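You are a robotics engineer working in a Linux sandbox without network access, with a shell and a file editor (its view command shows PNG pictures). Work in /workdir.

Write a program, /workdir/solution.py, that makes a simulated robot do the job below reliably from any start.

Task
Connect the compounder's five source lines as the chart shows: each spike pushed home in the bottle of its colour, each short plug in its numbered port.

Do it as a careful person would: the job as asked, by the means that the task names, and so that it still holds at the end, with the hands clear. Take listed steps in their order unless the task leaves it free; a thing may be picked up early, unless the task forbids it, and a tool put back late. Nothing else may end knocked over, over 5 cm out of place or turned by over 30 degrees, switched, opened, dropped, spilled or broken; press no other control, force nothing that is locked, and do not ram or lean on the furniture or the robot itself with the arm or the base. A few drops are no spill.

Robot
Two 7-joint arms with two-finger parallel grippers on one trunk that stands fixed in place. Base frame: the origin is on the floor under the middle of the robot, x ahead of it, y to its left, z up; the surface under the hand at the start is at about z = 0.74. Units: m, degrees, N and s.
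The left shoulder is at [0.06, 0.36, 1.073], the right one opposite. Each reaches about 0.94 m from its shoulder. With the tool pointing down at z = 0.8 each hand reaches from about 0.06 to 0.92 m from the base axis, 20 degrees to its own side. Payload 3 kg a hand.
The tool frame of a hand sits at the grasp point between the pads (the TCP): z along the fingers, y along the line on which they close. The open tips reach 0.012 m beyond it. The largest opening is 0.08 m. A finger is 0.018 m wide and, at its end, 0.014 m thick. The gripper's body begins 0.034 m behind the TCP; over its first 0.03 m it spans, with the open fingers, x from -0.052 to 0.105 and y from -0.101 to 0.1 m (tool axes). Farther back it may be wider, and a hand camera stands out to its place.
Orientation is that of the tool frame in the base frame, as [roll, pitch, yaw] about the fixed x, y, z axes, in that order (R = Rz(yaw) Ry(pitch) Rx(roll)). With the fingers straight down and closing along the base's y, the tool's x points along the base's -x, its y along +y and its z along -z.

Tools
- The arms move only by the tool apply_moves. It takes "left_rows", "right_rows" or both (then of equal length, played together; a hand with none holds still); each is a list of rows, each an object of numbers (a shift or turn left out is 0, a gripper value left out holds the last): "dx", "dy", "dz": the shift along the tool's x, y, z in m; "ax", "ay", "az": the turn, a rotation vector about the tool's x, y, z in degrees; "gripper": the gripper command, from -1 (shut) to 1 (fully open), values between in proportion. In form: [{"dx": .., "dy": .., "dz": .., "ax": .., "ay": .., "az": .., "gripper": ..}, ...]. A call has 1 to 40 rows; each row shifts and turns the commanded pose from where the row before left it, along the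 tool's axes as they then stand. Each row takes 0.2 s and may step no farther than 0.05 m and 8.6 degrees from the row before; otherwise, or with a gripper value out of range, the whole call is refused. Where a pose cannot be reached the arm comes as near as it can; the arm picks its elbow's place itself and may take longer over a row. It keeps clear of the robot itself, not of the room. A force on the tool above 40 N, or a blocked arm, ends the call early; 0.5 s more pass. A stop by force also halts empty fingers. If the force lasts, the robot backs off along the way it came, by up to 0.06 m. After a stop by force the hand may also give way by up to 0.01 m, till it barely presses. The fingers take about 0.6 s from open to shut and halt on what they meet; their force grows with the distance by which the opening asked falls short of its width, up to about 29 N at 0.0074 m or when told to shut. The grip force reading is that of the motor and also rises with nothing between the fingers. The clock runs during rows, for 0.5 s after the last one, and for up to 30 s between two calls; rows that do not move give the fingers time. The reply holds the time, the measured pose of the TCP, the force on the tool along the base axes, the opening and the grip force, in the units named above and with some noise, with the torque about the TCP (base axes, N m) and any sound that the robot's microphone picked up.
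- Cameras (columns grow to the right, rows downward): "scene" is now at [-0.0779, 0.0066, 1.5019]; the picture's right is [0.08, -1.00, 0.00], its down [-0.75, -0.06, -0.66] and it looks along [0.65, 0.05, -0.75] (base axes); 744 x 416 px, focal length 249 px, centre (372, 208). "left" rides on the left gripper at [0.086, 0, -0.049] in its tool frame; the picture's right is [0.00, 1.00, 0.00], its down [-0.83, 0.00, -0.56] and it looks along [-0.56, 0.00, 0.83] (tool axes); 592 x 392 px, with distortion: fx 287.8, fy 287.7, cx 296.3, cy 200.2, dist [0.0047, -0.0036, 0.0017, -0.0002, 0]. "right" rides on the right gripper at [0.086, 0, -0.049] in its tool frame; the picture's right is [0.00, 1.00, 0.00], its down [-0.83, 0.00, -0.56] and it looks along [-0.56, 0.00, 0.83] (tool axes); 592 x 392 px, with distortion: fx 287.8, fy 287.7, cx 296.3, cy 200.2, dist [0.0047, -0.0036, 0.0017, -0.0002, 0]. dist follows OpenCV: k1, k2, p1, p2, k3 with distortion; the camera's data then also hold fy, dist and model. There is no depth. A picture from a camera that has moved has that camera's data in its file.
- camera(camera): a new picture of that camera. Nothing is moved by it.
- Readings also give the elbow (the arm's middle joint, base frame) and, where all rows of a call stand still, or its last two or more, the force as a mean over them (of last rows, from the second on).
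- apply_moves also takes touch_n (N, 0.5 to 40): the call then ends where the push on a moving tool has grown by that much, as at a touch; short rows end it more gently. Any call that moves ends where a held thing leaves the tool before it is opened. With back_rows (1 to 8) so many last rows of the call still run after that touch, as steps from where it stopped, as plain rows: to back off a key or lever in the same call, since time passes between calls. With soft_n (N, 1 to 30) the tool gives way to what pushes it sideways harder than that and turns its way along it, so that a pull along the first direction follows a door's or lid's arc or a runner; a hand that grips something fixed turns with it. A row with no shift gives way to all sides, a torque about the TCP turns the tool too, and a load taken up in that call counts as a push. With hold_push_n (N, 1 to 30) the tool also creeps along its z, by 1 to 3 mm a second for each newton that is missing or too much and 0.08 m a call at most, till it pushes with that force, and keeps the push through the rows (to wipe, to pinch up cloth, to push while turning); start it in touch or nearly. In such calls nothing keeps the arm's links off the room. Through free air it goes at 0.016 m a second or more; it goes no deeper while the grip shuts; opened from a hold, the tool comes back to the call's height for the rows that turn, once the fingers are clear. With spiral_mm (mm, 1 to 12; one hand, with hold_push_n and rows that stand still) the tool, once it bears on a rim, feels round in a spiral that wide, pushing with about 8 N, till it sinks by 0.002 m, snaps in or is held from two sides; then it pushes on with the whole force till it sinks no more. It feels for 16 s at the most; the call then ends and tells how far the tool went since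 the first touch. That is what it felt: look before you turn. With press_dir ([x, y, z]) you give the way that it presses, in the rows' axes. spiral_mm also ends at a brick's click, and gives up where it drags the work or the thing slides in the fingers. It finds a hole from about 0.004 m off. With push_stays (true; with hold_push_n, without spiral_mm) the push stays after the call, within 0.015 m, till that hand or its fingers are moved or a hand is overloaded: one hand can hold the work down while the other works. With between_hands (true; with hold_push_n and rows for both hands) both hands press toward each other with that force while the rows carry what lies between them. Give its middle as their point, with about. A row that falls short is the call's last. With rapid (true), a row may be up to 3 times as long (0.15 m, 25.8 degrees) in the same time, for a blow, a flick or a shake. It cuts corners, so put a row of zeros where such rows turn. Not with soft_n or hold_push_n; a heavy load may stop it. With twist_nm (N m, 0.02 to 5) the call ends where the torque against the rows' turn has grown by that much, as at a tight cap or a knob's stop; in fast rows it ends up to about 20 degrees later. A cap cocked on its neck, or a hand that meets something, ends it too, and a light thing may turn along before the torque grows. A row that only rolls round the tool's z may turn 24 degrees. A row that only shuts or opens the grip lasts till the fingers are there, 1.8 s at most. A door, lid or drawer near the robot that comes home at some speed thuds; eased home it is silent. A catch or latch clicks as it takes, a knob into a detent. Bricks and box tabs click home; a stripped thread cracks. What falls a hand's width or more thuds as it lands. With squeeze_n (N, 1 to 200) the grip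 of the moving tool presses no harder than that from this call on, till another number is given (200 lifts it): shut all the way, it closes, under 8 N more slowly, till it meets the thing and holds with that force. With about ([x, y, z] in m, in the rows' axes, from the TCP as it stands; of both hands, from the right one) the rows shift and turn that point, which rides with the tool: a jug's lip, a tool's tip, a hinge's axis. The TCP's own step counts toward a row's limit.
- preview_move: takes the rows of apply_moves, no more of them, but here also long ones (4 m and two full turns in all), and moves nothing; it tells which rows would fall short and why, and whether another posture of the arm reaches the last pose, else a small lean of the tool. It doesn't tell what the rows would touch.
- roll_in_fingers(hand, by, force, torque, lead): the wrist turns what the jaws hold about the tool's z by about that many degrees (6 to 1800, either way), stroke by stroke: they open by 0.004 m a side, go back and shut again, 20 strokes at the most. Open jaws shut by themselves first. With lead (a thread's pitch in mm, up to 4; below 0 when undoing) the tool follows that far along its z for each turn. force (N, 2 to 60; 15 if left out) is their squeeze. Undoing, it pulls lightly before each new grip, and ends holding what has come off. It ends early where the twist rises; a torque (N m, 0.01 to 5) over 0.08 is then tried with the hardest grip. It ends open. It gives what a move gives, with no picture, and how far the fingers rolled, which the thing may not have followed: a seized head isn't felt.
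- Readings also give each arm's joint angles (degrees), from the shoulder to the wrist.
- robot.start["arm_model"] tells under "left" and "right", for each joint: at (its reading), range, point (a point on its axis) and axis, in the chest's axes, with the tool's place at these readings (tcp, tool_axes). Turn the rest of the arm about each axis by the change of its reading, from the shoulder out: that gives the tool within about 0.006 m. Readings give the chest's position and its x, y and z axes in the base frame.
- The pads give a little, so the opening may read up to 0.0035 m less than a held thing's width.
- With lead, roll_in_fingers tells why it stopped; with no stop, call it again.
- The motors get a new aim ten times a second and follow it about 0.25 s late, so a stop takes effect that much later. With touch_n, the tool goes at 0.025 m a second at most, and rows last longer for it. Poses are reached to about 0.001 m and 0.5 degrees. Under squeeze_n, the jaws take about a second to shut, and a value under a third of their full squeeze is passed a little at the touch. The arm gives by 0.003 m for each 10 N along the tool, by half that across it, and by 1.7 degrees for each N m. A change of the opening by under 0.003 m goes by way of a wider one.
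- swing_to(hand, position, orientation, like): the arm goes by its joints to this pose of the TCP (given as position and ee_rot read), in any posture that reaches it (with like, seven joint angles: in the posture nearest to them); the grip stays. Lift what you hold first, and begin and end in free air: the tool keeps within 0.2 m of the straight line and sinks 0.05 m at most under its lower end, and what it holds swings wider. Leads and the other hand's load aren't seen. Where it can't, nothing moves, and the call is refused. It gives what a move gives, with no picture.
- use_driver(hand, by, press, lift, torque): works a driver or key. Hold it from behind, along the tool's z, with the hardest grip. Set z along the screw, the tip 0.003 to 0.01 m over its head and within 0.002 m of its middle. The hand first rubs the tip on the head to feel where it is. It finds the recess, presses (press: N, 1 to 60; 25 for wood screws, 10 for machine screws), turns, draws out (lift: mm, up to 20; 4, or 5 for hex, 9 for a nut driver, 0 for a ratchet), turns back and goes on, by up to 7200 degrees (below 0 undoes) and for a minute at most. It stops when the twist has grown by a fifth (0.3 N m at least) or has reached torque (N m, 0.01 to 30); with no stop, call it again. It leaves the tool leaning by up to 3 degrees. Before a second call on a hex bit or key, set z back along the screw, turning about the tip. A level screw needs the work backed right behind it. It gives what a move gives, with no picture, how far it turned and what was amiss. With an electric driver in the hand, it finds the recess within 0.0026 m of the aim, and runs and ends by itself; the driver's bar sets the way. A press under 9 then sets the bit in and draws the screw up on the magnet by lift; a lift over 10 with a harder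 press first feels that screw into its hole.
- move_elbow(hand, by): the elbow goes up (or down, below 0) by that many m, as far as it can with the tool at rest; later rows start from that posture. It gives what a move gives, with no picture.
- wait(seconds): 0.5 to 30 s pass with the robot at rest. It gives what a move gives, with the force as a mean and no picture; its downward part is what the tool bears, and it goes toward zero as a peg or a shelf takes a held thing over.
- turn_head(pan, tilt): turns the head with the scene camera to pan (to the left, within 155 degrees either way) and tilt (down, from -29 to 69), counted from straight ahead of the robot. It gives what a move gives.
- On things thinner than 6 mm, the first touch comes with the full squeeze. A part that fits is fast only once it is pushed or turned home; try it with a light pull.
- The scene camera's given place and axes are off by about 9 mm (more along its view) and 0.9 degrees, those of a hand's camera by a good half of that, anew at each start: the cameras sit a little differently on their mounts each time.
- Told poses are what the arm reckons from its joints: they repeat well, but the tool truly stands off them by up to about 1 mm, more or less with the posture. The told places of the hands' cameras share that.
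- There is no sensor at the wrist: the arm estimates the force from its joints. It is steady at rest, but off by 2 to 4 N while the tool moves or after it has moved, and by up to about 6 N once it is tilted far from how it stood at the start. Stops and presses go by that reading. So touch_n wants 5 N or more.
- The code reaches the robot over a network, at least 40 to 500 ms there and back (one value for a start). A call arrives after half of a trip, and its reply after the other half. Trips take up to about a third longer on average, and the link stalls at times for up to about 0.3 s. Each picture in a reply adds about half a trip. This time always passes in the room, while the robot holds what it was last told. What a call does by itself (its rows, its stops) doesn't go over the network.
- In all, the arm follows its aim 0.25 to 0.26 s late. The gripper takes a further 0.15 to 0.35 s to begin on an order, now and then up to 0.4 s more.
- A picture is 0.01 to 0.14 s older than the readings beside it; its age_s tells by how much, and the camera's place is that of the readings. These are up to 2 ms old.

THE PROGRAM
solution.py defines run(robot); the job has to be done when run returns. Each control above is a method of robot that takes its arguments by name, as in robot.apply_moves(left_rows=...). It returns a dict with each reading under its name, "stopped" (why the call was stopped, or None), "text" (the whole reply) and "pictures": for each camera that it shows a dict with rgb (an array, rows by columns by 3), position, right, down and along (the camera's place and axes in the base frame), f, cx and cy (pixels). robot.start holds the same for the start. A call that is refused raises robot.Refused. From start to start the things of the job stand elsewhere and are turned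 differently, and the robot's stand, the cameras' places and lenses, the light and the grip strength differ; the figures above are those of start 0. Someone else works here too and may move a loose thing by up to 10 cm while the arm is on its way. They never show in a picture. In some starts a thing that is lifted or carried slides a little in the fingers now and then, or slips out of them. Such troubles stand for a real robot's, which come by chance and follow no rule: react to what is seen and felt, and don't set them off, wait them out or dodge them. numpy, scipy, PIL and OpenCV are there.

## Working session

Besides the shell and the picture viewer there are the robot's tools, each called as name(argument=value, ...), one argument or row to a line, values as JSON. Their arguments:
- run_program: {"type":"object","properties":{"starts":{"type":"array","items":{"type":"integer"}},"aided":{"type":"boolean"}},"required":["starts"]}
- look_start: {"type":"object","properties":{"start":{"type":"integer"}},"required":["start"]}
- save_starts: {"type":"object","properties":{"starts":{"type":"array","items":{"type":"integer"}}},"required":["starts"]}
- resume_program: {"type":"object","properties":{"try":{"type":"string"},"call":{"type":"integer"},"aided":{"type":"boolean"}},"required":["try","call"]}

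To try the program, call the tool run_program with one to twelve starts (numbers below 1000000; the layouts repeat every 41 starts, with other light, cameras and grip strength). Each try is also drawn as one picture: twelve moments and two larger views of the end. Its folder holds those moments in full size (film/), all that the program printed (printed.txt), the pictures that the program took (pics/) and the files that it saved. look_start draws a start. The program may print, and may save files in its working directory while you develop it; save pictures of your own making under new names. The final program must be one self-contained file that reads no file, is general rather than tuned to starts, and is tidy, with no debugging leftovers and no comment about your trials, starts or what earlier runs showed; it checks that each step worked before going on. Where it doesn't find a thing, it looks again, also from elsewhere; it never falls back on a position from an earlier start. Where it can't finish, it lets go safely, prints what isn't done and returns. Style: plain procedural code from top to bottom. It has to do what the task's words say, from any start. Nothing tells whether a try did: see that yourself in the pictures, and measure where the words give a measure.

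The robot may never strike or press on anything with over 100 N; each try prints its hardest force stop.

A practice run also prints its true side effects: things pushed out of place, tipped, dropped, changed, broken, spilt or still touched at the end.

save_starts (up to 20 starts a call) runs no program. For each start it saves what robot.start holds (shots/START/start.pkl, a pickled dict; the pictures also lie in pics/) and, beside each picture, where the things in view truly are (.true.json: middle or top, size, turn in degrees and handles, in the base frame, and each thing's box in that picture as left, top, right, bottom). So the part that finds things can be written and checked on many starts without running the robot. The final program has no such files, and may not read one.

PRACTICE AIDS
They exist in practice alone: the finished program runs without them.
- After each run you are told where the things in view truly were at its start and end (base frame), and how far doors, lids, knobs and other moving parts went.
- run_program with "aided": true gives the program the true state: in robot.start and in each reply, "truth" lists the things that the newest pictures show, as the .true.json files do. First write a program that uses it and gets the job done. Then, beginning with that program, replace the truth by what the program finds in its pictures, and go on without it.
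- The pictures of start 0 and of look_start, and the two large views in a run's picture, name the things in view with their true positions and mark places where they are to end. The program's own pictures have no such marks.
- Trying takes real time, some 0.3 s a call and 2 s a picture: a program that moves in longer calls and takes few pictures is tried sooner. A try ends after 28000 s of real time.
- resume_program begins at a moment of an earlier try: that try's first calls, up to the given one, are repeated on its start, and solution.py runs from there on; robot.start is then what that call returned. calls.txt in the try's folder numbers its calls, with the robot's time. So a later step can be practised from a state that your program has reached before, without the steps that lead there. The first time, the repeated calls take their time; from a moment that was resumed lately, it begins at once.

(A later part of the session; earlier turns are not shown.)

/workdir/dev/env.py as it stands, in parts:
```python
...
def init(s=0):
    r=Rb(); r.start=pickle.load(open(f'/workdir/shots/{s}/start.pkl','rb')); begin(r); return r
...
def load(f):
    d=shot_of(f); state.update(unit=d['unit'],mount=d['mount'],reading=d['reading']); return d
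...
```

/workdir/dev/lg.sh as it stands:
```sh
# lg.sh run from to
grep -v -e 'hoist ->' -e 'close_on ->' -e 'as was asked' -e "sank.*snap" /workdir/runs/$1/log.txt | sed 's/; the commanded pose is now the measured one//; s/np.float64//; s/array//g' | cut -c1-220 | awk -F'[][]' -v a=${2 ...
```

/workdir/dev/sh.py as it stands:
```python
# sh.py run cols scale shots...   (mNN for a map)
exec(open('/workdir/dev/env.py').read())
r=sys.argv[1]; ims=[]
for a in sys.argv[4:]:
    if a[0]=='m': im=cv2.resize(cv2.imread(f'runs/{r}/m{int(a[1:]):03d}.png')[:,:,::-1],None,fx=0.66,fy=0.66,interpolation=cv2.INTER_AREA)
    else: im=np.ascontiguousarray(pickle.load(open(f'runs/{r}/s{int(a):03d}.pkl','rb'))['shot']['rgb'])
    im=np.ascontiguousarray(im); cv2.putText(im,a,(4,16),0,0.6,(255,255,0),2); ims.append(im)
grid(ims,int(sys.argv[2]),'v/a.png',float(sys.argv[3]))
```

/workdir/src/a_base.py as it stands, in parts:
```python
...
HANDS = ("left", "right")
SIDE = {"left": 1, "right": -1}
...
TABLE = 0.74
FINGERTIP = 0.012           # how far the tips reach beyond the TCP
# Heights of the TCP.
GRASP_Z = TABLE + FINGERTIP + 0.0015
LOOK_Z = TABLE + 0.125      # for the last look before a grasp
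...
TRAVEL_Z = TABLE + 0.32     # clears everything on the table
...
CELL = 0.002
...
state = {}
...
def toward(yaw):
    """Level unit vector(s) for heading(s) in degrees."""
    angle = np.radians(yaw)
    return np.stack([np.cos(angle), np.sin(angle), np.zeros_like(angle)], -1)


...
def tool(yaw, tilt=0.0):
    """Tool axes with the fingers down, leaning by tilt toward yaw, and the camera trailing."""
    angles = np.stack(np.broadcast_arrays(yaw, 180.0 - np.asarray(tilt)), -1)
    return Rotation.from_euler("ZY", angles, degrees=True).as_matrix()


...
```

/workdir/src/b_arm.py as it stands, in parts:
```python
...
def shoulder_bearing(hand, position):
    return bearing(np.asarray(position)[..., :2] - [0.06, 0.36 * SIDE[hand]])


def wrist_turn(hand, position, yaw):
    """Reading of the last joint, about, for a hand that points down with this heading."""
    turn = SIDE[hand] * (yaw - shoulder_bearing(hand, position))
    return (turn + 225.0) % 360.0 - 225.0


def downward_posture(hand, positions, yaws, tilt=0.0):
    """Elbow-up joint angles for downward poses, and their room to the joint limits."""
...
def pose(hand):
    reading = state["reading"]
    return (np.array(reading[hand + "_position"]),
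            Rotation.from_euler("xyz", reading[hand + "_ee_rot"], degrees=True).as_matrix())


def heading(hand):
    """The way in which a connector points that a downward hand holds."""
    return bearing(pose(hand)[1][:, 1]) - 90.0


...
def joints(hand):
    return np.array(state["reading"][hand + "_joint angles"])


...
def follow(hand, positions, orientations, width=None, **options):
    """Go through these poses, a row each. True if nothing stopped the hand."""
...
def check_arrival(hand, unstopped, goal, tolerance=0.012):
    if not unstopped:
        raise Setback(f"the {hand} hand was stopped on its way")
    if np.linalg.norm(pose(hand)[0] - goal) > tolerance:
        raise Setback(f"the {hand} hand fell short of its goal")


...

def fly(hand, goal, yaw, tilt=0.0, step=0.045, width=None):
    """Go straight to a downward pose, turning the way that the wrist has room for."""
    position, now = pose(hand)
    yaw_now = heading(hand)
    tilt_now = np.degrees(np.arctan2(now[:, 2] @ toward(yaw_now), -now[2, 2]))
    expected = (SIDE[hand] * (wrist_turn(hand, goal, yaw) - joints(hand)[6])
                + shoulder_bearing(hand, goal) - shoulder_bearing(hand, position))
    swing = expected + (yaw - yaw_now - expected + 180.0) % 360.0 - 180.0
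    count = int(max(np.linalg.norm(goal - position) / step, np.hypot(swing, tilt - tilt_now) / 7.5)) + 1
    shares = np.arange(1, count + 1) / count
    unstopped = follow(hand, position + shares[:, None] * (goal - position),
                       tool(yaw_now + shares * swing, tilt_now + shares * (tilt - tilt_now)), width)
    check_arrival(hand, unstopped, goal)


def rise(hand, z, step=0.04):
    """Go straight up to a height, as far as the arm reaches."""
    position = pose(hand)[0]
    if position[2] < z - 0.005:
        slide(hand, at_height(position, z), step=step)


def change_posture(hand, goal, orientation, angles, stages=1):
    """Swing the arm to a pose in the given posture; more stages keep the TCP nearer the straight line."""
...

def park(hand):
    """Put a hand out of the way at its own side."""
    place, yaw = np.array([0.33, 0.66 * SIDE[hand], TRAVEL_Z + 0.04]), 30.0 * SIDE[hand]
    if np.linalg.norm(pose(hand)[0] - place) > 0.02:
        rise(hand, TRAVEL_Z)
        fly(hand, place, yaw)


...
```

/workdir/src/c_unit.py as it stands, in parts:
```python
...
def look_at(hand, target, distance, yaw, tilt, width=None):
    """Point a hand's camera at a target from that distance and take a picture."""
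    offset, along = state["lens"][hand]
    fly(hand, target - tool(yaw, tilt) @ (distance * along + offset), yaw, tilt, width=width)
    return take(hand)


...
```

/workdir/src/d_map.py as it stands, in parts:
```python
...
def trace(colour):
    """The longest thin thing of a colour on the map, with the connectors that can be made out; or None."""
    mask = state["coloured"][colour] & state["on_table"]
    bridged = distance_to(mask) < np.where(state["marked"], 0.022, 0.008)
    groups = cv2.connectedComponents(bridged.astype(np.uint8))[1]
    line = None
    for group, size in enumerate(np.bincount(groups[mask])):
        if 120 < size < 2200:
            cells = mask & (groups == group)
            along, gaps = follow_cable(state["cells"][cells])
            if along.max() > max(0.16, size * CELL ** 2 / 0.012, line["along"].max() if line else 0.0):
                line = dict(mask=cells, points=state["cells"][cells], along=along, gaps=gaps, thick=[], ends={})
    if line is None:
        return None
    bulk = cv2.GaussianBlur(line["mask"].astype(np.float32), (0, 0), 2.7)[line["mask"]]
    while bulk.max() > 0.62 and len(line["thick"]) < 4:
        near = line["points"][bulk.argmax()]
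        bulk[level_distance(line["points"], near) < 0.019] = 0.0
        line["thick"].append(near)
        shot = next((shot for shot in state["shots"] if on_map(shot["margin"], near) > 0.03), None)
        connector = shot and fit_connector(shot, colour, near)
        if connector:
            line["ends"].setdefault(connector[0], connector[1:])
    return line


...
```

```bash
cd /workdir && for r in 019_start2 019_start10 018_start2 018_start19 019_start1 019_start18; do echo == $r; grep -h -A4 -E 'grasp (left|right) .*[0-9] $' runs/$r/log.txt | grep -E 'grasp|!|closed|FAIL' | cut -c1-260; done | head -70
```

```text
== 019_start2
[73]    grasp right [ 0.5389 -0.1564] 105 0.022 
[83]    ! row 1 (right hand): the force on the tool passed its limit at 40 N (the readings are from  [] [ 0.5387 -0.1571  0.753 ] [1.0, 0.0, -1.4]
[83]   FAIL in close_on Setback the fingers did not close on the green cable [ 0.5387 -0.1571  0.753 ] [  7.   32.5  13.1 130.  -21.1  19.3 -67.1] 0.016
[98]    grasp right [ 0.6846 -0.1816] 270 0.022 
[109]    closed 0.0027 0.7529
[185]    grasp right [ 0.6529 -0.376 ] 270 0.022 
[196]    closed 0.0023 0.7523
[271]    grasp right [ 0.5375 -0.1788] 105 0.022 
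[281]    closed 0.0023 0.7524
== 019_start10
[67]    grasp left [0.6119 0.3339] 90 0.022 
[76]    closed 0.0031 0.7519
[152]    grasp right [ 0.4295 -0.25  ] 90 0.022 
[161]    ! row 1 (right hand): the force on the tool passed its limit at 40 N (the readings are from  [] [ 0.4299 -0.2494  0.753 ] [0.4, 0.9, 1.0]
[161]   FAIL in close_on Setback the fingers did not close on the red cable [ 0.4299 -0.2494  0.753 ] [ 16.1  21.1   0.3 155.1  -1.5   4.  -72.2] 0.015
[215]    grasp right [ 0.513  -0.2723] 300 0.022 
[223]    ! row 1 (right hand): the force on the tool passed its limit at 40 N (the readings are from  [] [ 0.5125 -0.2732  0.7529] [1.4, 1.0, 1.0]
[223]   FAIL in close_on Setback the fingers did not close on the green cable [ 0.5125 -0.2732  0.7529] [ -1.1  26.9   8.7 141.3 -17.8  12.8  84. ] 0.0165
[240]    grasp left [0.4953 0.2799] 255 0.022 
[248]    ! row 1 (left hand): the force on the tool passed its limit at 40 N (the readings are from a [] [0.4958 0.2804 0.7521] [0.2, 0.0, -1.1]
[248]   FAIL in close_on Setback the fingers did not close on the purple cable [0.4958 0.2804 0.7521] [  15.7   25.3   -3.6  144.9    8.6   10.  -101.3] 0.0059
[266]    grasp right [ 0.6095 -0.3949] 120 0.022 
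[274]    closed 0.0033 0.7523
== 018_start2
[67]    grasp right [ 0.5378 -0.1535] 285 0.022 
[75]    ! stopped in row 5 (right hand): the force on the tool changed by as much as was asked; the commanded pose now lies on the row's line, as far along as the tool got [] [ 0.5382 -0.1535  0.7527] [0.2, 0.5, -1.1]
[77]    closed 0.0023 0.7527
[146]    grasp right [ 0.685 -0.18 ] 270 0.022 
[157]    closed 0.0023 0.7523
[227]    grasp right [ 0.6534 -0.3835] 270 0.023 
[235]    ! stopped in row 4 (right hand): the force on the tool changed by as much as was asked; the commanded pose now lies on the row's line, as far along as the tool got [] [ 0.6535 -0.383   0.7524] [-0.9, 0.1, -0.2]
[237]    closed 0.0019 0.7524
[314]    grasp left [0.5409 0.4315] 285 0.022 
[321]    ! stopped in row 5 (left hand): the force on the tool changed by as much as was asked; the commanded pose now lies on the row's line, as far along as the tool got [] [0.5414 0.4315 0.7524] [1.5, -0.2, 1.5]
[324]    closed 0.0023 0.7524
[349]    grasp left [0.3969 0.2787] 315 0.022 
[357]    ! stopped in row 5 (left hand): the force on the tool changed by as much as was asked; the commanded pose now lies on the row's line, as far along as the tool got [] [0.3972 0.2781 0.7525] [-0.8, 0.5, 2.7]
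[360]    closed 0.0019 0.7525
[390]    grasp left [0.432 0.513] 195 0.022 
[398]    ! stopped in row 4 (left hand): the force on the tool changed by as much as was asked; the commanded pose now lies on the row's line, as far along as the tool got [] [0.432  0.5132 0.7523] [1.1, 0.0, 1.1]
[400]    closed 0.0027 0.7523
[480]    grasp left [0.6146 0.3714] 345 0.032 
[489]    ! stopped in row 5 (left hand): the force on the tool changed by as much as was asked; the commanded pose now lies on the row's line, as far along as the tool got [] [0.6149 0.372  0.7522] [0.1, 0.1, 1.9]
[491]    closed 0.003 0.7523
== 018_start19
[67]    grasp left [0.6309 0.2487] 255 0.031 
[73]    ! stopped in row 4 (left hand): the force on the tool changed by as much as was asked; the commanded pose now lies on the row's line, as far along as the tool got [] [0.6313 0.2489 0.7527] [-0.9, -0.4, 1.1]
[76]    closed 0.003 0.7528
[152]    grasp right [ 0.5743 -0.221 ] 60 0.022 
[158]    ! stopped in row 4 (right hand): the force on the tool changed by as much as was asked; the commanded pose now lies on the row's line, as far along as the tool got [] [ 0.5743 -0.2208  0.7526] [0.1, -0.3, -0.1]
[161]    closed 0.003 0.7526
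[234]    grasp left [0.5644 0.2959] 165 0.022 
[241]    ! stopped in row 4 (left hand): the force on the tool changed by as much as was asked; the commanded pose now lies on the row's line, as far along as the tool got [] [0.5643 0.2957 0.7524] [0.7, -0.5, 0.8]
[243]    closed 0.003 0.7524
[320]    grasp right [ 0.6349 -0.3373] 90 0.024 
[327]    ! stopped in row 4 (right hand): the force on the tool changed by as much as was asked; the commanded pose now lies on the row's line, as far along as the tool got [] [ 0.6352 -0.3369  0.7527] [-0.7, 1.3, -0.2]
[330]    closed 0.003 0.7527
[400]    grasp right [ 0.637 -0.389] 285 0.024 
[408]    ! stopped in row 4 (right hand): the force on the tool changed by as much as was asked; the commanded pose now lies on the row's line, as far along as the tool got [] [ 0.6376 -0.3893  0.7525] [-1.6, 0.4, -0.1]
[410]    closed 0.003 0.7527
[435]    grasp right [ 0.3813 -0.4841] 270 0.022 
[442]    ! stopped in row 5 (right hand): the force on the tool changed by as much as was asked; the commanded pose now lies on the row's line, as far along as the tool got [] [ 0.3818 -0.4841  0.7526] [0.2, 1.0, 1.4]
[444]    closed 0.003 0.7526
[696]    grasp right [ 0.3437 -0.0484] 180 0.022 
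[702]    ! stopped in row 4 (right hand): the force on the tool changed by as much as was asked; the commanded pose now lies on the row's line, as far along as the tool got [] [ 0.3432 -0.0487  0.7525] [-1.4, 2.2, 1.1]
[704]    closed 0.003 0.7525
== 019_start1
[182]    grasp left [0.4311 0.1755] 270 0.022 
[192]    closed 0.0024 0.7525
```

```bash
cd /workdir && sh dev/lg.sh 018_start2 | cut -c1-150 | grep -v -e closed -e '!' | head -60
```

```text
(1) (2) (3) (4) (5) (6) (7) (8) (9) (10) (11) (12) (13) (14) (15) [59] shift_line green plug
(16) [67]    grasp right [ 0.5378 -0.1535] 285 0.022 
[77]    cable_lane -> (([ 0.532 , -0.156 ,  1.0671]), ([ 0.4252, -0.341 ,  0.743 ]), (-30.0))
(17) [96] seat_plug green
(18) [103]    grasp right [ 0.5625 -0.189 ] 60 0.023 err -1.3 0.5 -0 z 0.746 tilt 90
[110]    spike_lane -> (([ 0.467 , -0.0566,  1.22  ]), (58.87097507520587))
[132] push green plug short 0.0005 ['heard: snap']
(19) [139] shift_line red plug
(20) [146]    grasp right [ 0.685 -0.18 ] 270 0.022 
[157]    cable_lane -> (([ 0.676 , -0.228 ,  1.0613]), ([ 0.467, -0.228,  0.743]), (-90.0))
(21) [177] seat_plug red
(22) [182]    grasp right [ 0.6677 -0.2716] 0 0.023 err -0.3 0.4 -0 z 0.746 tilt 90
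[190]    spike_lane -> (([ 0.506 , -0.1482,  1.22  ]), (68.53370471311273))
[213] push red plug short 0.0003 ['heard: snap']
(23) [220] shift_line blue plug
(24) [227]    grasp right [ 0.6534 -0.3835] 270 0.023 
[237]    cable_lane -> (([ 0.652 , -0.324 ,  1.0743]), ([ 0.4325, -0.324 ,  0.743 ]), (-90.0))
(25) [259] seat_plug blue
(26) [266]    grasp right [ 0.6347 -0.3724] -4 0.023 err -1.4 0.9 0 z 0.746 tilt 90
[273]    spike_lane -> (([ 0.4887, -0.2233,  1.22  ]), (61.377965067657335))
[296] push blue plug short 0.0003 ['heard: snap']
(27) [302] shift_line yellow plug
(28) [314]    grasp left [0.5409 0.4315] 285 0.022 
[324]    cable_lane -> (([0.508 , 0.468 , 1.0634]), ([0.4026, 0.2855, 0.743 ]), (-30.0))
(29) [344] shift_line yellow plug
(30) [349]    grasp left [0.3969 0.2787] 315 0.022 
[360]    cable_lane -> (([0.436 , 0.3   , 1.0645]), ([0.436 , 0.5116, 0.743 ]), (360.0))
(31) [381] shift_line yellow plug
(32) [390]    grasp left [0.432 0.513] 195 0.022 
[400]    cable_lane -> (([0.412 , 0.54  , 1.0622]), ([0.412 , 0.3302, 0.743 ]), (0.0))
(33) [423] seat_plug yellow
(34) [429]    grasp left [0.3643 0.5234] 90 0.023 err -1.7 -0.4 -0 z 0.747 tilt 90
[436]    spike_lane -> (([0.4855, 0.5097, 1.22  ]), (-64.81595731812186))
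[462] push yellow plug short 0.0024 ['heard: snap']
(35) [468] shift_line purple plug
(36) (37) [480]    grasp left [0.6146 0.3714] 345 0.032 
[491]    cable_lane -> (([0.604 , 0.444 , 1.1758]), ([0.4537, 0.7043, 0.743 ]), (390.0))
(38) [513] look_for purple plug
(39) (40) (41) (42) (43) (44) [543] shift_line purple plug
[543]   FAIL in shift_line Setback the purple cable cannot be taken where it lies now [ 0.4012 -0.17    1.0533] [ 77.2 -14.6 -51.3 129.7   3.2  86.1  
[543] tidy_up purple
[543] look_for purple plug
(45) (46) (47) (48) (49) (50) [579] look_for purple plug
(51) (52) (53) (54) (55) (56) [610] shift_line purple plug
[610]   FAIL in shift_line Setback the purple cable cannot be taken where it lies now [ 0.4002 -0.1724  1.0559] [ 30.5  -9.4  -7.1 129.5  10.4  87.5  
[610] tidy_up purple
[610] look_for purple plug
(57) (58) (59) (60) (61) (62) [643] look_for purple plug
(63) (64) (65) (66) (67) (68) [676] shift_line purple plug
[676]   FAIL in shift_line Setback the purple cable cannot be taken where it lies now [ 0.4003 -0.1714  1.0553] [ 50.  -10.1 -25.6 129.4   7.8  87.2  
[676] tidy_up purple
[676] look_for purple plug
(69) (70) (71) (72) (73) (74) [707] look_for purple plug
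(75) (76) (77) (78) (79) (80) [742] shift_line purple plug
[742]   FAIL in shift_line Setback the purple cable cannot be taken where it lies now [ 0.4018 -0.1706  1.0523] [ 75.3 -13.8 -49.5 129.6   3.5  86.1  
[742] tidy_up purple
[742] look_for purple plug
(81) (82) (83) (84) (85) (86) [777] look_for purple plug
(87) (88) (89) (90) (91) (92) [811] shift_line purple plug
[811]   FAIL in shift_line Setback the purple cable cannot be taken where it lies now [ 0.4014 -0.1704  1.0535] [ 34.9  -9.  -11.3 129.4  10.2  87.2  
```

```bash
cd /workdir && python dev/sh.py 018_start2 3 0.9 m15 m17 m21 m25 m27 m29 m31 m33 m35 m38 38 31
```

```text
(no output)
```

View /workdir/v/a.png

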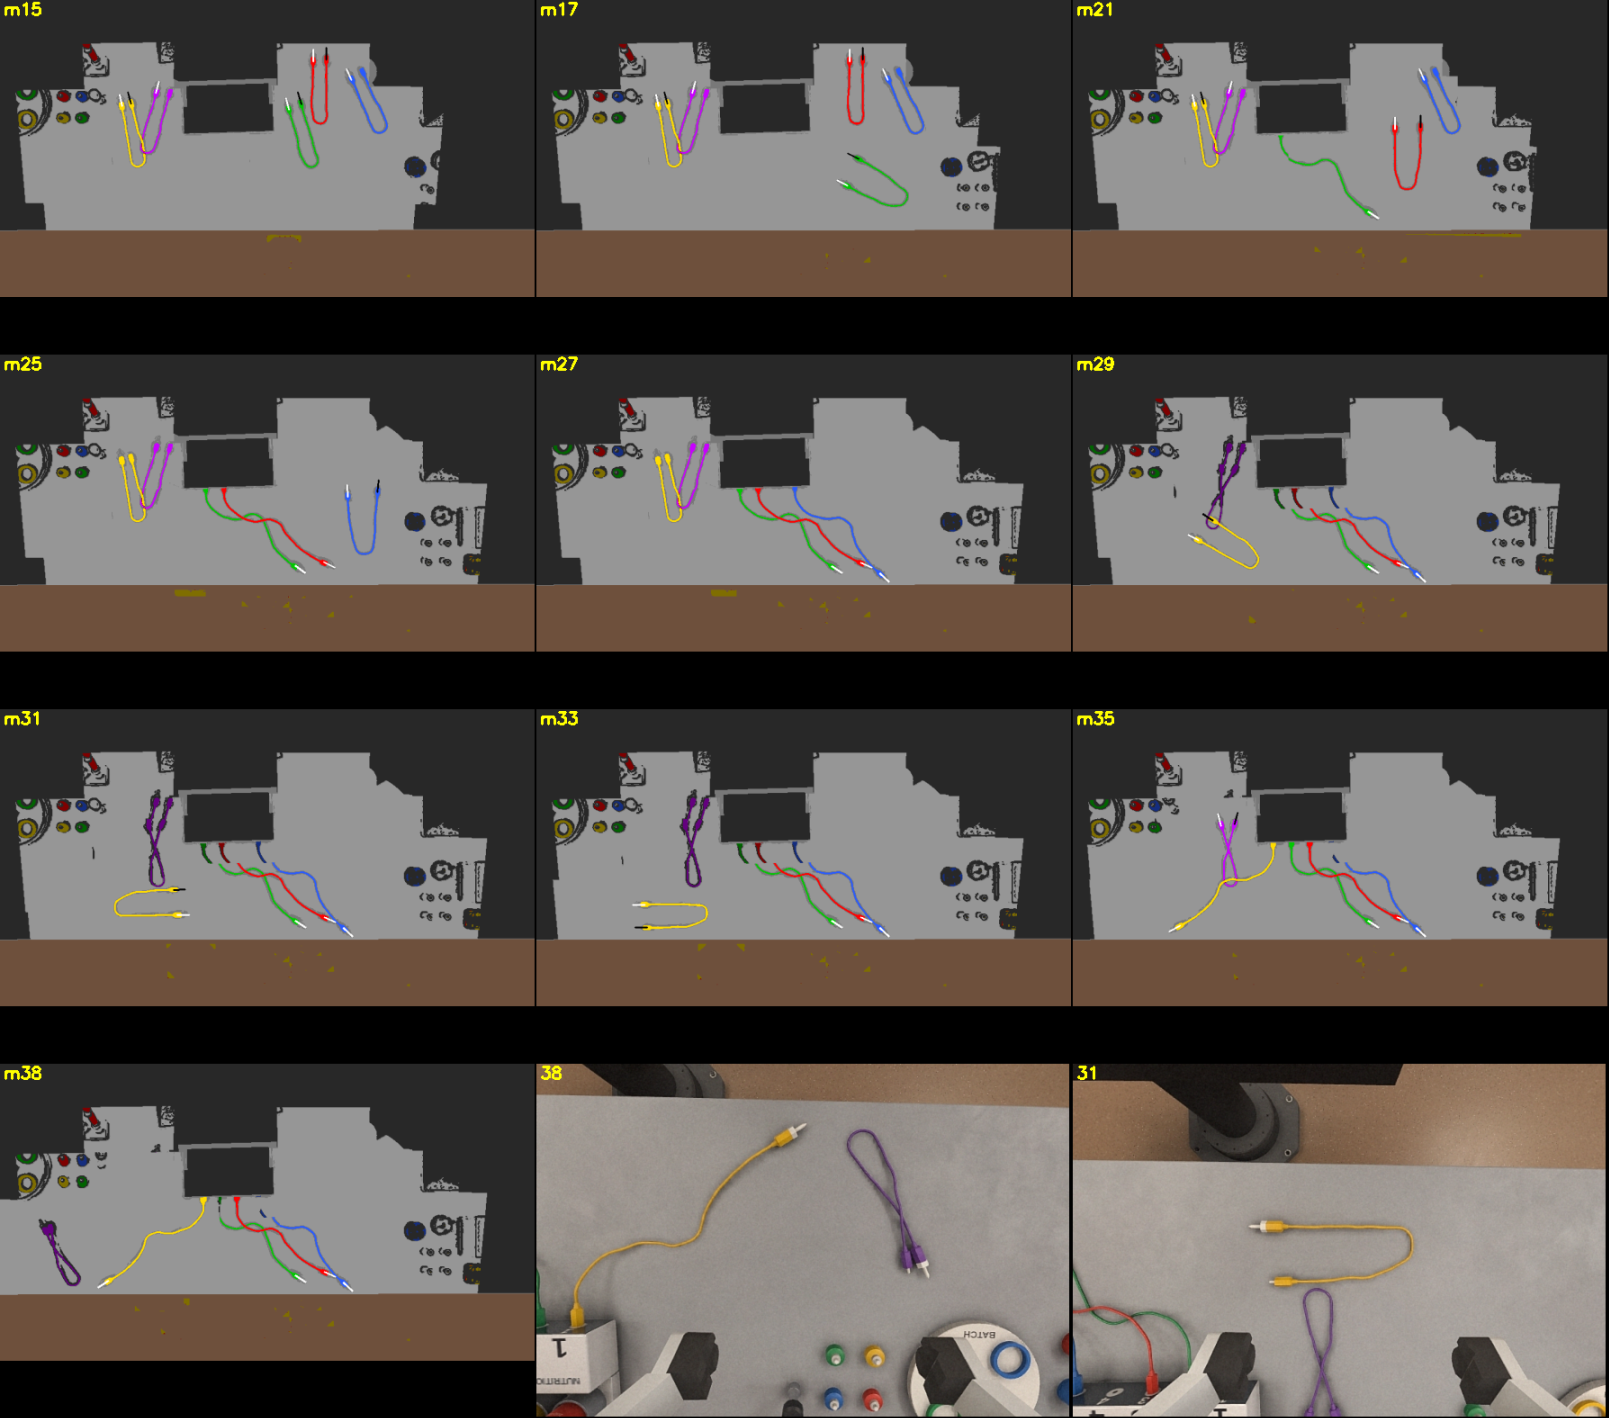

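```bash
cd /workdir && cp -r src dev/src_v1 && python - <<'E'
exec(open('dev/env.py').read())
init(0)
for h in HANDS:
  for x,y,z in ((0.33,0.66,1.1),(0.38,0.72,1.1),(0.40,0.72,1.1),(0.42,0.70,1.1),(0.33,0.37,1.22),(0.3,0.37,1.22),(0.33,0.37,0.76),(0.3,0.37,0.76)):
    print(h,x,y,z,*downward_posture(h,np.array([x,y*SIDE[h],z]),30*SIDE[h]))
import glob
for r in ('018_start0','018_start19','018_start5','018_start2'):
    s=set()
    for f in glob.glob(f'runs/{r}/s*.pkl'):
        for t in pickle.load(open(f,'rb'))['truth']:
            if t['name']=='nutrition compounder': s.add((*t['centre'],t['yaw']))
    print(r,s)
E
```

```text
left 0.33 0.66 1.1 [[-48.0104 -26.5605   0.0122 141.2816   0.0017  65.2896 -18.0131]] [32.7184]
left 0.38 0.72 1.1 [[-48.362  -12.5029   0.0109 128.2464  -0.0017  64.2662 -18.3631]] [45.7536]
left 0.4 0.72 1.1 [[-46.632  -10.161    0.0102 125.7892  -0.0023  64.3814 -16.6333]] [48.2108]
left 0.42 0.7 1.1 [[-43.3595 -10.1611   0.0097 125.7893  -0.0024  64.3814 -13.3612]] [48.2107]
left 0.33 0.37 1.22 [[ -2.1325 -52.1332  -0.0013 140.2937  -0.0047  91.852   27.8559]] [33.7063]
left 0.3 0.37 1.22 [[ -2.3983 -57.7155  -0.0027 142.7613  -0.006   94.9671  27.5892]] [31.2387]
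left 0.33 0.37 0.76 [[ -2.1374  14.271    0.0059 174.      -0.0012  -8.5424  27.8517]] [-1.]
left 0.3 0.37 0.76 [[ -2.4056  13.1537   0.0048 174.      -0.0049 -12.1616  27.5859]] [-1.]
right 0.33 0.66 1.1 [[-48.0174 -26.645   -0.014  141.3478  -0.0058  65.2928 -17.9963]] [32.6522]
right 0.38 0.72 1.1 [[-48.3722 -12.5778  -0.0139 128.3207  -0.0039  64.2524 -18.3533]] [45.6793]
right 0.4 0.72 1.1 [[-46.6423 -10.2345  -0.0135 125.8647  -0.0035  64.365  -16.6232]] [48.1353]
right 0.42 0.7 1.1 [[-43.3683 -10.2341  -0.0129 125.8644  -0.0034  64.3651 -13.3487]] [48.1356]
right 0.33 0.37 1.22 [[ -2.1127 -52.1885   0.0012 140.3169   0.0035  91.8683  27.9199]] [33.6831]
right 0.3 0.37 1.22 [[ -2.3766 -57.7719   0.0027 142.7813   0.0054  94.9875  27.6569]] [31.2187]
right 0.33 0.37 0.76 [[ -2.1166  14.2452   0.0116 174.       0.0097  -8.5859  27.9146]] [-1.]
right 0.3 0.37 0.76 [[ -2.3705  13.1096   0.0002 174.      -0.0078 -12.1939  27.6671]] [-1.]
018_start0 {(0.665, 0.032, 0.771, -80.0)}
018_start19 {(0.713, -0.013, 0.771, -95.0)}
018_start5 {(0.7, -0.07, 0.771, -103.0)}
018_start2 {(0.735, 0.132, 0.771, -88.0)}
```

```bash
cd /workdir && python - <<'E'
import re
def sub(path, old, new):
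    s=open(path).read(); assert s.count(old)==1,(path,old,s.count(old)); open(path,'w').write(s.replace(old,new))
def between(path, a, b, new):
    s=open(path).read(); i=s.index(a); j=s.index(b,i) if b else len(s); open(path,'w').write(s[:i]+new+s[j:])
sub('src/a_base.py','GRASP_Z = TABLE + FINGERTIP + 0.0015','GRASP_Z = TABLE + FINGERTIP + 0.002')
between('src/b_arm.py','def fly(','def rise(','''def travel(hand, points, yaws, tilt=0.0, step=0.045, ramp=1, width=None):
    """Take a downward hand through points with these headings, turning the way that the wrist has room for.

    The speed builds up and dies down over ramp rows, which keeps a hanging line from swinging.
    """
    position, now = pose(hand)
    yaw_now = heading(hand)
    tilt_now = np.degrees(np.arctan2(now[:, 2] @ toward(yaw_now), -now[2, 2]))
    roll = Rotation.from_matrix(tool(yaw_now, tilt_now).T @ now).as_rotvec()
    path = np.vstack([position, points])
    expected = (SIDE[hand] * np.diff(np.r_[joints(hand)[6], wrist_turn(hand, path[1:], yaws)])
                + np.diff(shoulder_bearing(hand, path)))
    swings = expected + (np.diff(np.r_[yaw_now, yaws]) - expected + 180.0) % 360.0 - 180.0
    lean = np.hypot(tilt - tilt_now, np.degrees(np.linalg.norm(roll))) / len(swings)
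    rows = np.maximum(np.linalg.norm(np.diff(path, axis=0), axis=1) / step, np.hypot(swings, lean) / 7.0) + 1e-6
    count = int(rows.sum()) + 1
    shares = np.cumsum(np.convolve(np.ones(count), np.ones(ramp))) / (count * ramp)
    marks = np.r_[0.0, np.cumsum(rows)] / rows.sum()
    x, y, z, swing, share = (np.interp(shares, marks, values) for values in
                             (*path.T, np.r_[0.0, np.cumsum(swings)], np.linspace(0.0, 1.0, len(path))))
    orientations = (tool(yaw_now + swing, tilt_now + share * (tilt - tilt_now))
                    @ Rotation.from_rotvec(np.outer(1.0 - share, roll)).as_matrix())
    check_arrival(hand, follow(hand, np.stack([x, y, z], 1), orientations, width), path[-1])


def fly(hand, goal, yaw, **options):
    travel(hand, goal[None], np.array([yaw]), **options)


''')
between('src/b_arm.py','def park(',None,'''def elbow_drift(hand):
    """How far the upper arm has rolled; it wanders as the rows go by."""
    return abs(joints(hand)[2])


def lift_elbow(hand, stages=2):
    """Bring the elbow back above a hand that points down, if it has wandered."""
    if elbow_drift(hand) > 30.0:
        position, yaw = pose(hand)[0], heading(hand)
        change_posture(hand, position, tool(yaw), downward_posture(hand, position, yaw)[0][0], stages)


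def park(hand):
    """Put a hand out of the way at its own side."""
    place = np.array([0.44, 0.74 * SIDE[hand], TRAVEL_Z + 0.04])
    if np.linalg.norm(pose(hand)[0] - place) > 0.02:
        rise(hand, TRAVEL_Z)
        fly(hand, place, 30.0 * SIDE[hand])
    lift_elbow(hand, stages=1)


def use(hand):
    """Go on with this hand: park the other, and take the compounder to be where this one measured it."""
    park(HANDS[hand == "left"])
    if elbow_drift(hand) > 60.0:
        park(hand)
    state["hand"] = hand
    state["unit"] = state["units"].get(hand, state["unit"])
''')
sub('src/c_unit.py','yaw, tilt, width=width)','yaw, tilt=tilt, width=width)')
sub('src/d_map.py','max(0.16, size * CELL ** 2 / 0.012,','max(0.12, size * CELL ** 2 / 0.025,')
E
grep -n "fly(" src/*.py
```

```text
src/b_arm.py:166:def fly(hand, goal, yaw, **options):
src/b_arm.py:210:        fly(hand, place, 30.0 * SIDE[hand])
src/c_unit.py:122:    fly(hand, target - tool(yaw, tilt) @ (distance * along + offset), yaw, tilt=tilt, width=width)
src/f_work.py:16:            fly(hand, at_height(point, HOVER_Z), yaw, width=width)
src/f_work.py:63:    fly(hand, top, heading(hand), step=0.035)
src/f_work.py:66:        fly(hand, np.array([front, top[1], top[2]]), heading(hand), step=0.03)
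src/f_work.py:67:    fly(hand, overhead, yaw, step=0.03)
src/f_work.py:83:        fly(hand, overhead, yaw, step=0.025)
src/f_work.py:130:    fly(hand, before_port(0.05) + 0.05 * UP, yaw, step=0.025)
src/f_work.py:148:    fly(hand, turning_point(colour), state["unit"][2], step=0.035)
src/f_work.py:186:        fly(hand, at_height(spot, GRASP_Z + 0.08), heading(hand), step=0.025)
```

```bash
cd /workdir && python - <<'E'
exec(open('dev/env.py').read())
init(0)
r=np.arange(0.15,0.95,0.005)
for z in (0.754,0.8,0.87,0.96,1.06,1.15,1.22):
    p=np.stack([0.06+r,0.36+0*r,z+0*r],1); a,m=downward_posture('left',p,0.0); ok=m>10
    d=np.hypot(r-0.088,z+0.207-1.073)
    print(z,r[ok].min().round(3),r[ok].max().round(3),d[ok][0].round(3),d[ok][-1].round(3),a[ok][0].round(),a[ok][-1].round())
for s in range(0,20,3):
    try: st=pickle.load(open(f'shots/{s}/start.pkl','rb'))
    except Exception: continue
    print(s,st['chest position'],st['arm_model']['left']['point'][0],st['arm_model']['right']['point'][0],st['chest axes'][0])
E
```

```text
0.754 0.335 0.795 0.271 0.716 [ -0.  18.   0. 164.  -0.  -2.  -0.] [ 0. 78. -0. 38.  0. 64. -0.]
0.8 0.35 0.8 0.27 0.715 [ -0.   8.   0. 164.  -0.   8.  -0.] [ 0. 74. -0. 39.  0. 67. -0.]
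0.87 0.36 0.805 0.272 0.717 [ -0.  -7.   0. 164.  -0.  23.  -0.] [ 0. 70. -0. 36.  0. 74. -0.]
0.96 0.345 0.8 0.274 0.718 [ -0. -26.   0. 163.  -0.  43.  -0.] [ 0. 64. -0. 33.  0. 82. -0.]
1.06 0.275 0.78 0.269 0.719 [ -0. -52.  -0. 164.  -0.  69.  -0.] [ 0. 57. -0. 32.  0. 91. -0.]
1.15 0.15 0.745 0.291 0.716 [ -0. -81.  -0. 160.  -0. 101.  -0.] [ 0. 46. -0. 38.  0. 96. -0.]
1.22 0.15 0.71 0.359 0.716 [ -0. -74.  -0. 148.  -0. 107.  -0.] [  0.  39.  -0.  38.   0. 102.  -0.]
0 [-0.0, -0.0002, 1.0731] [0.06, 0.36, 0.0] [0.06, -0.36, 0.0] [1.0, 0.0004, 0.0]
3 [0.0, -0.0, 1.0731] [0.06, 0.36, 0.0] [0.06, -0.36, 0.0] [1.0, 0.0, 0.0]
6 [-0.0001, 0.0001, 1.0732] [0.06, 0.36, 0.0] [0.06, -0.36, 0.0] [1.0, 0.0004, 0.0]
9 [0.0002, -0.0001, 1.0728] [0.06, 0.36, 0.0] [0.06, -0.36, 0.0] [1.0, 0.0004, 0.0]
12 [0.0001, -0.0, 1.073] [0.06, 0.36, 0.0] [0.06, -0.36, 0.0] [1.0, 0.0, 0.0]
15 [-0.0002, -0.0001, 1.0731] [0.06, 0.36, 0.0] [0.06, -0.36, 0.0] [1.0, 0.0004, 0.0]
18 [-0.0, -0.0002, 1.0731] [0.06, 0.36, 0.0] [0.06, -0.36, 0.0] [1.0, 0.0004, 0.0]
```

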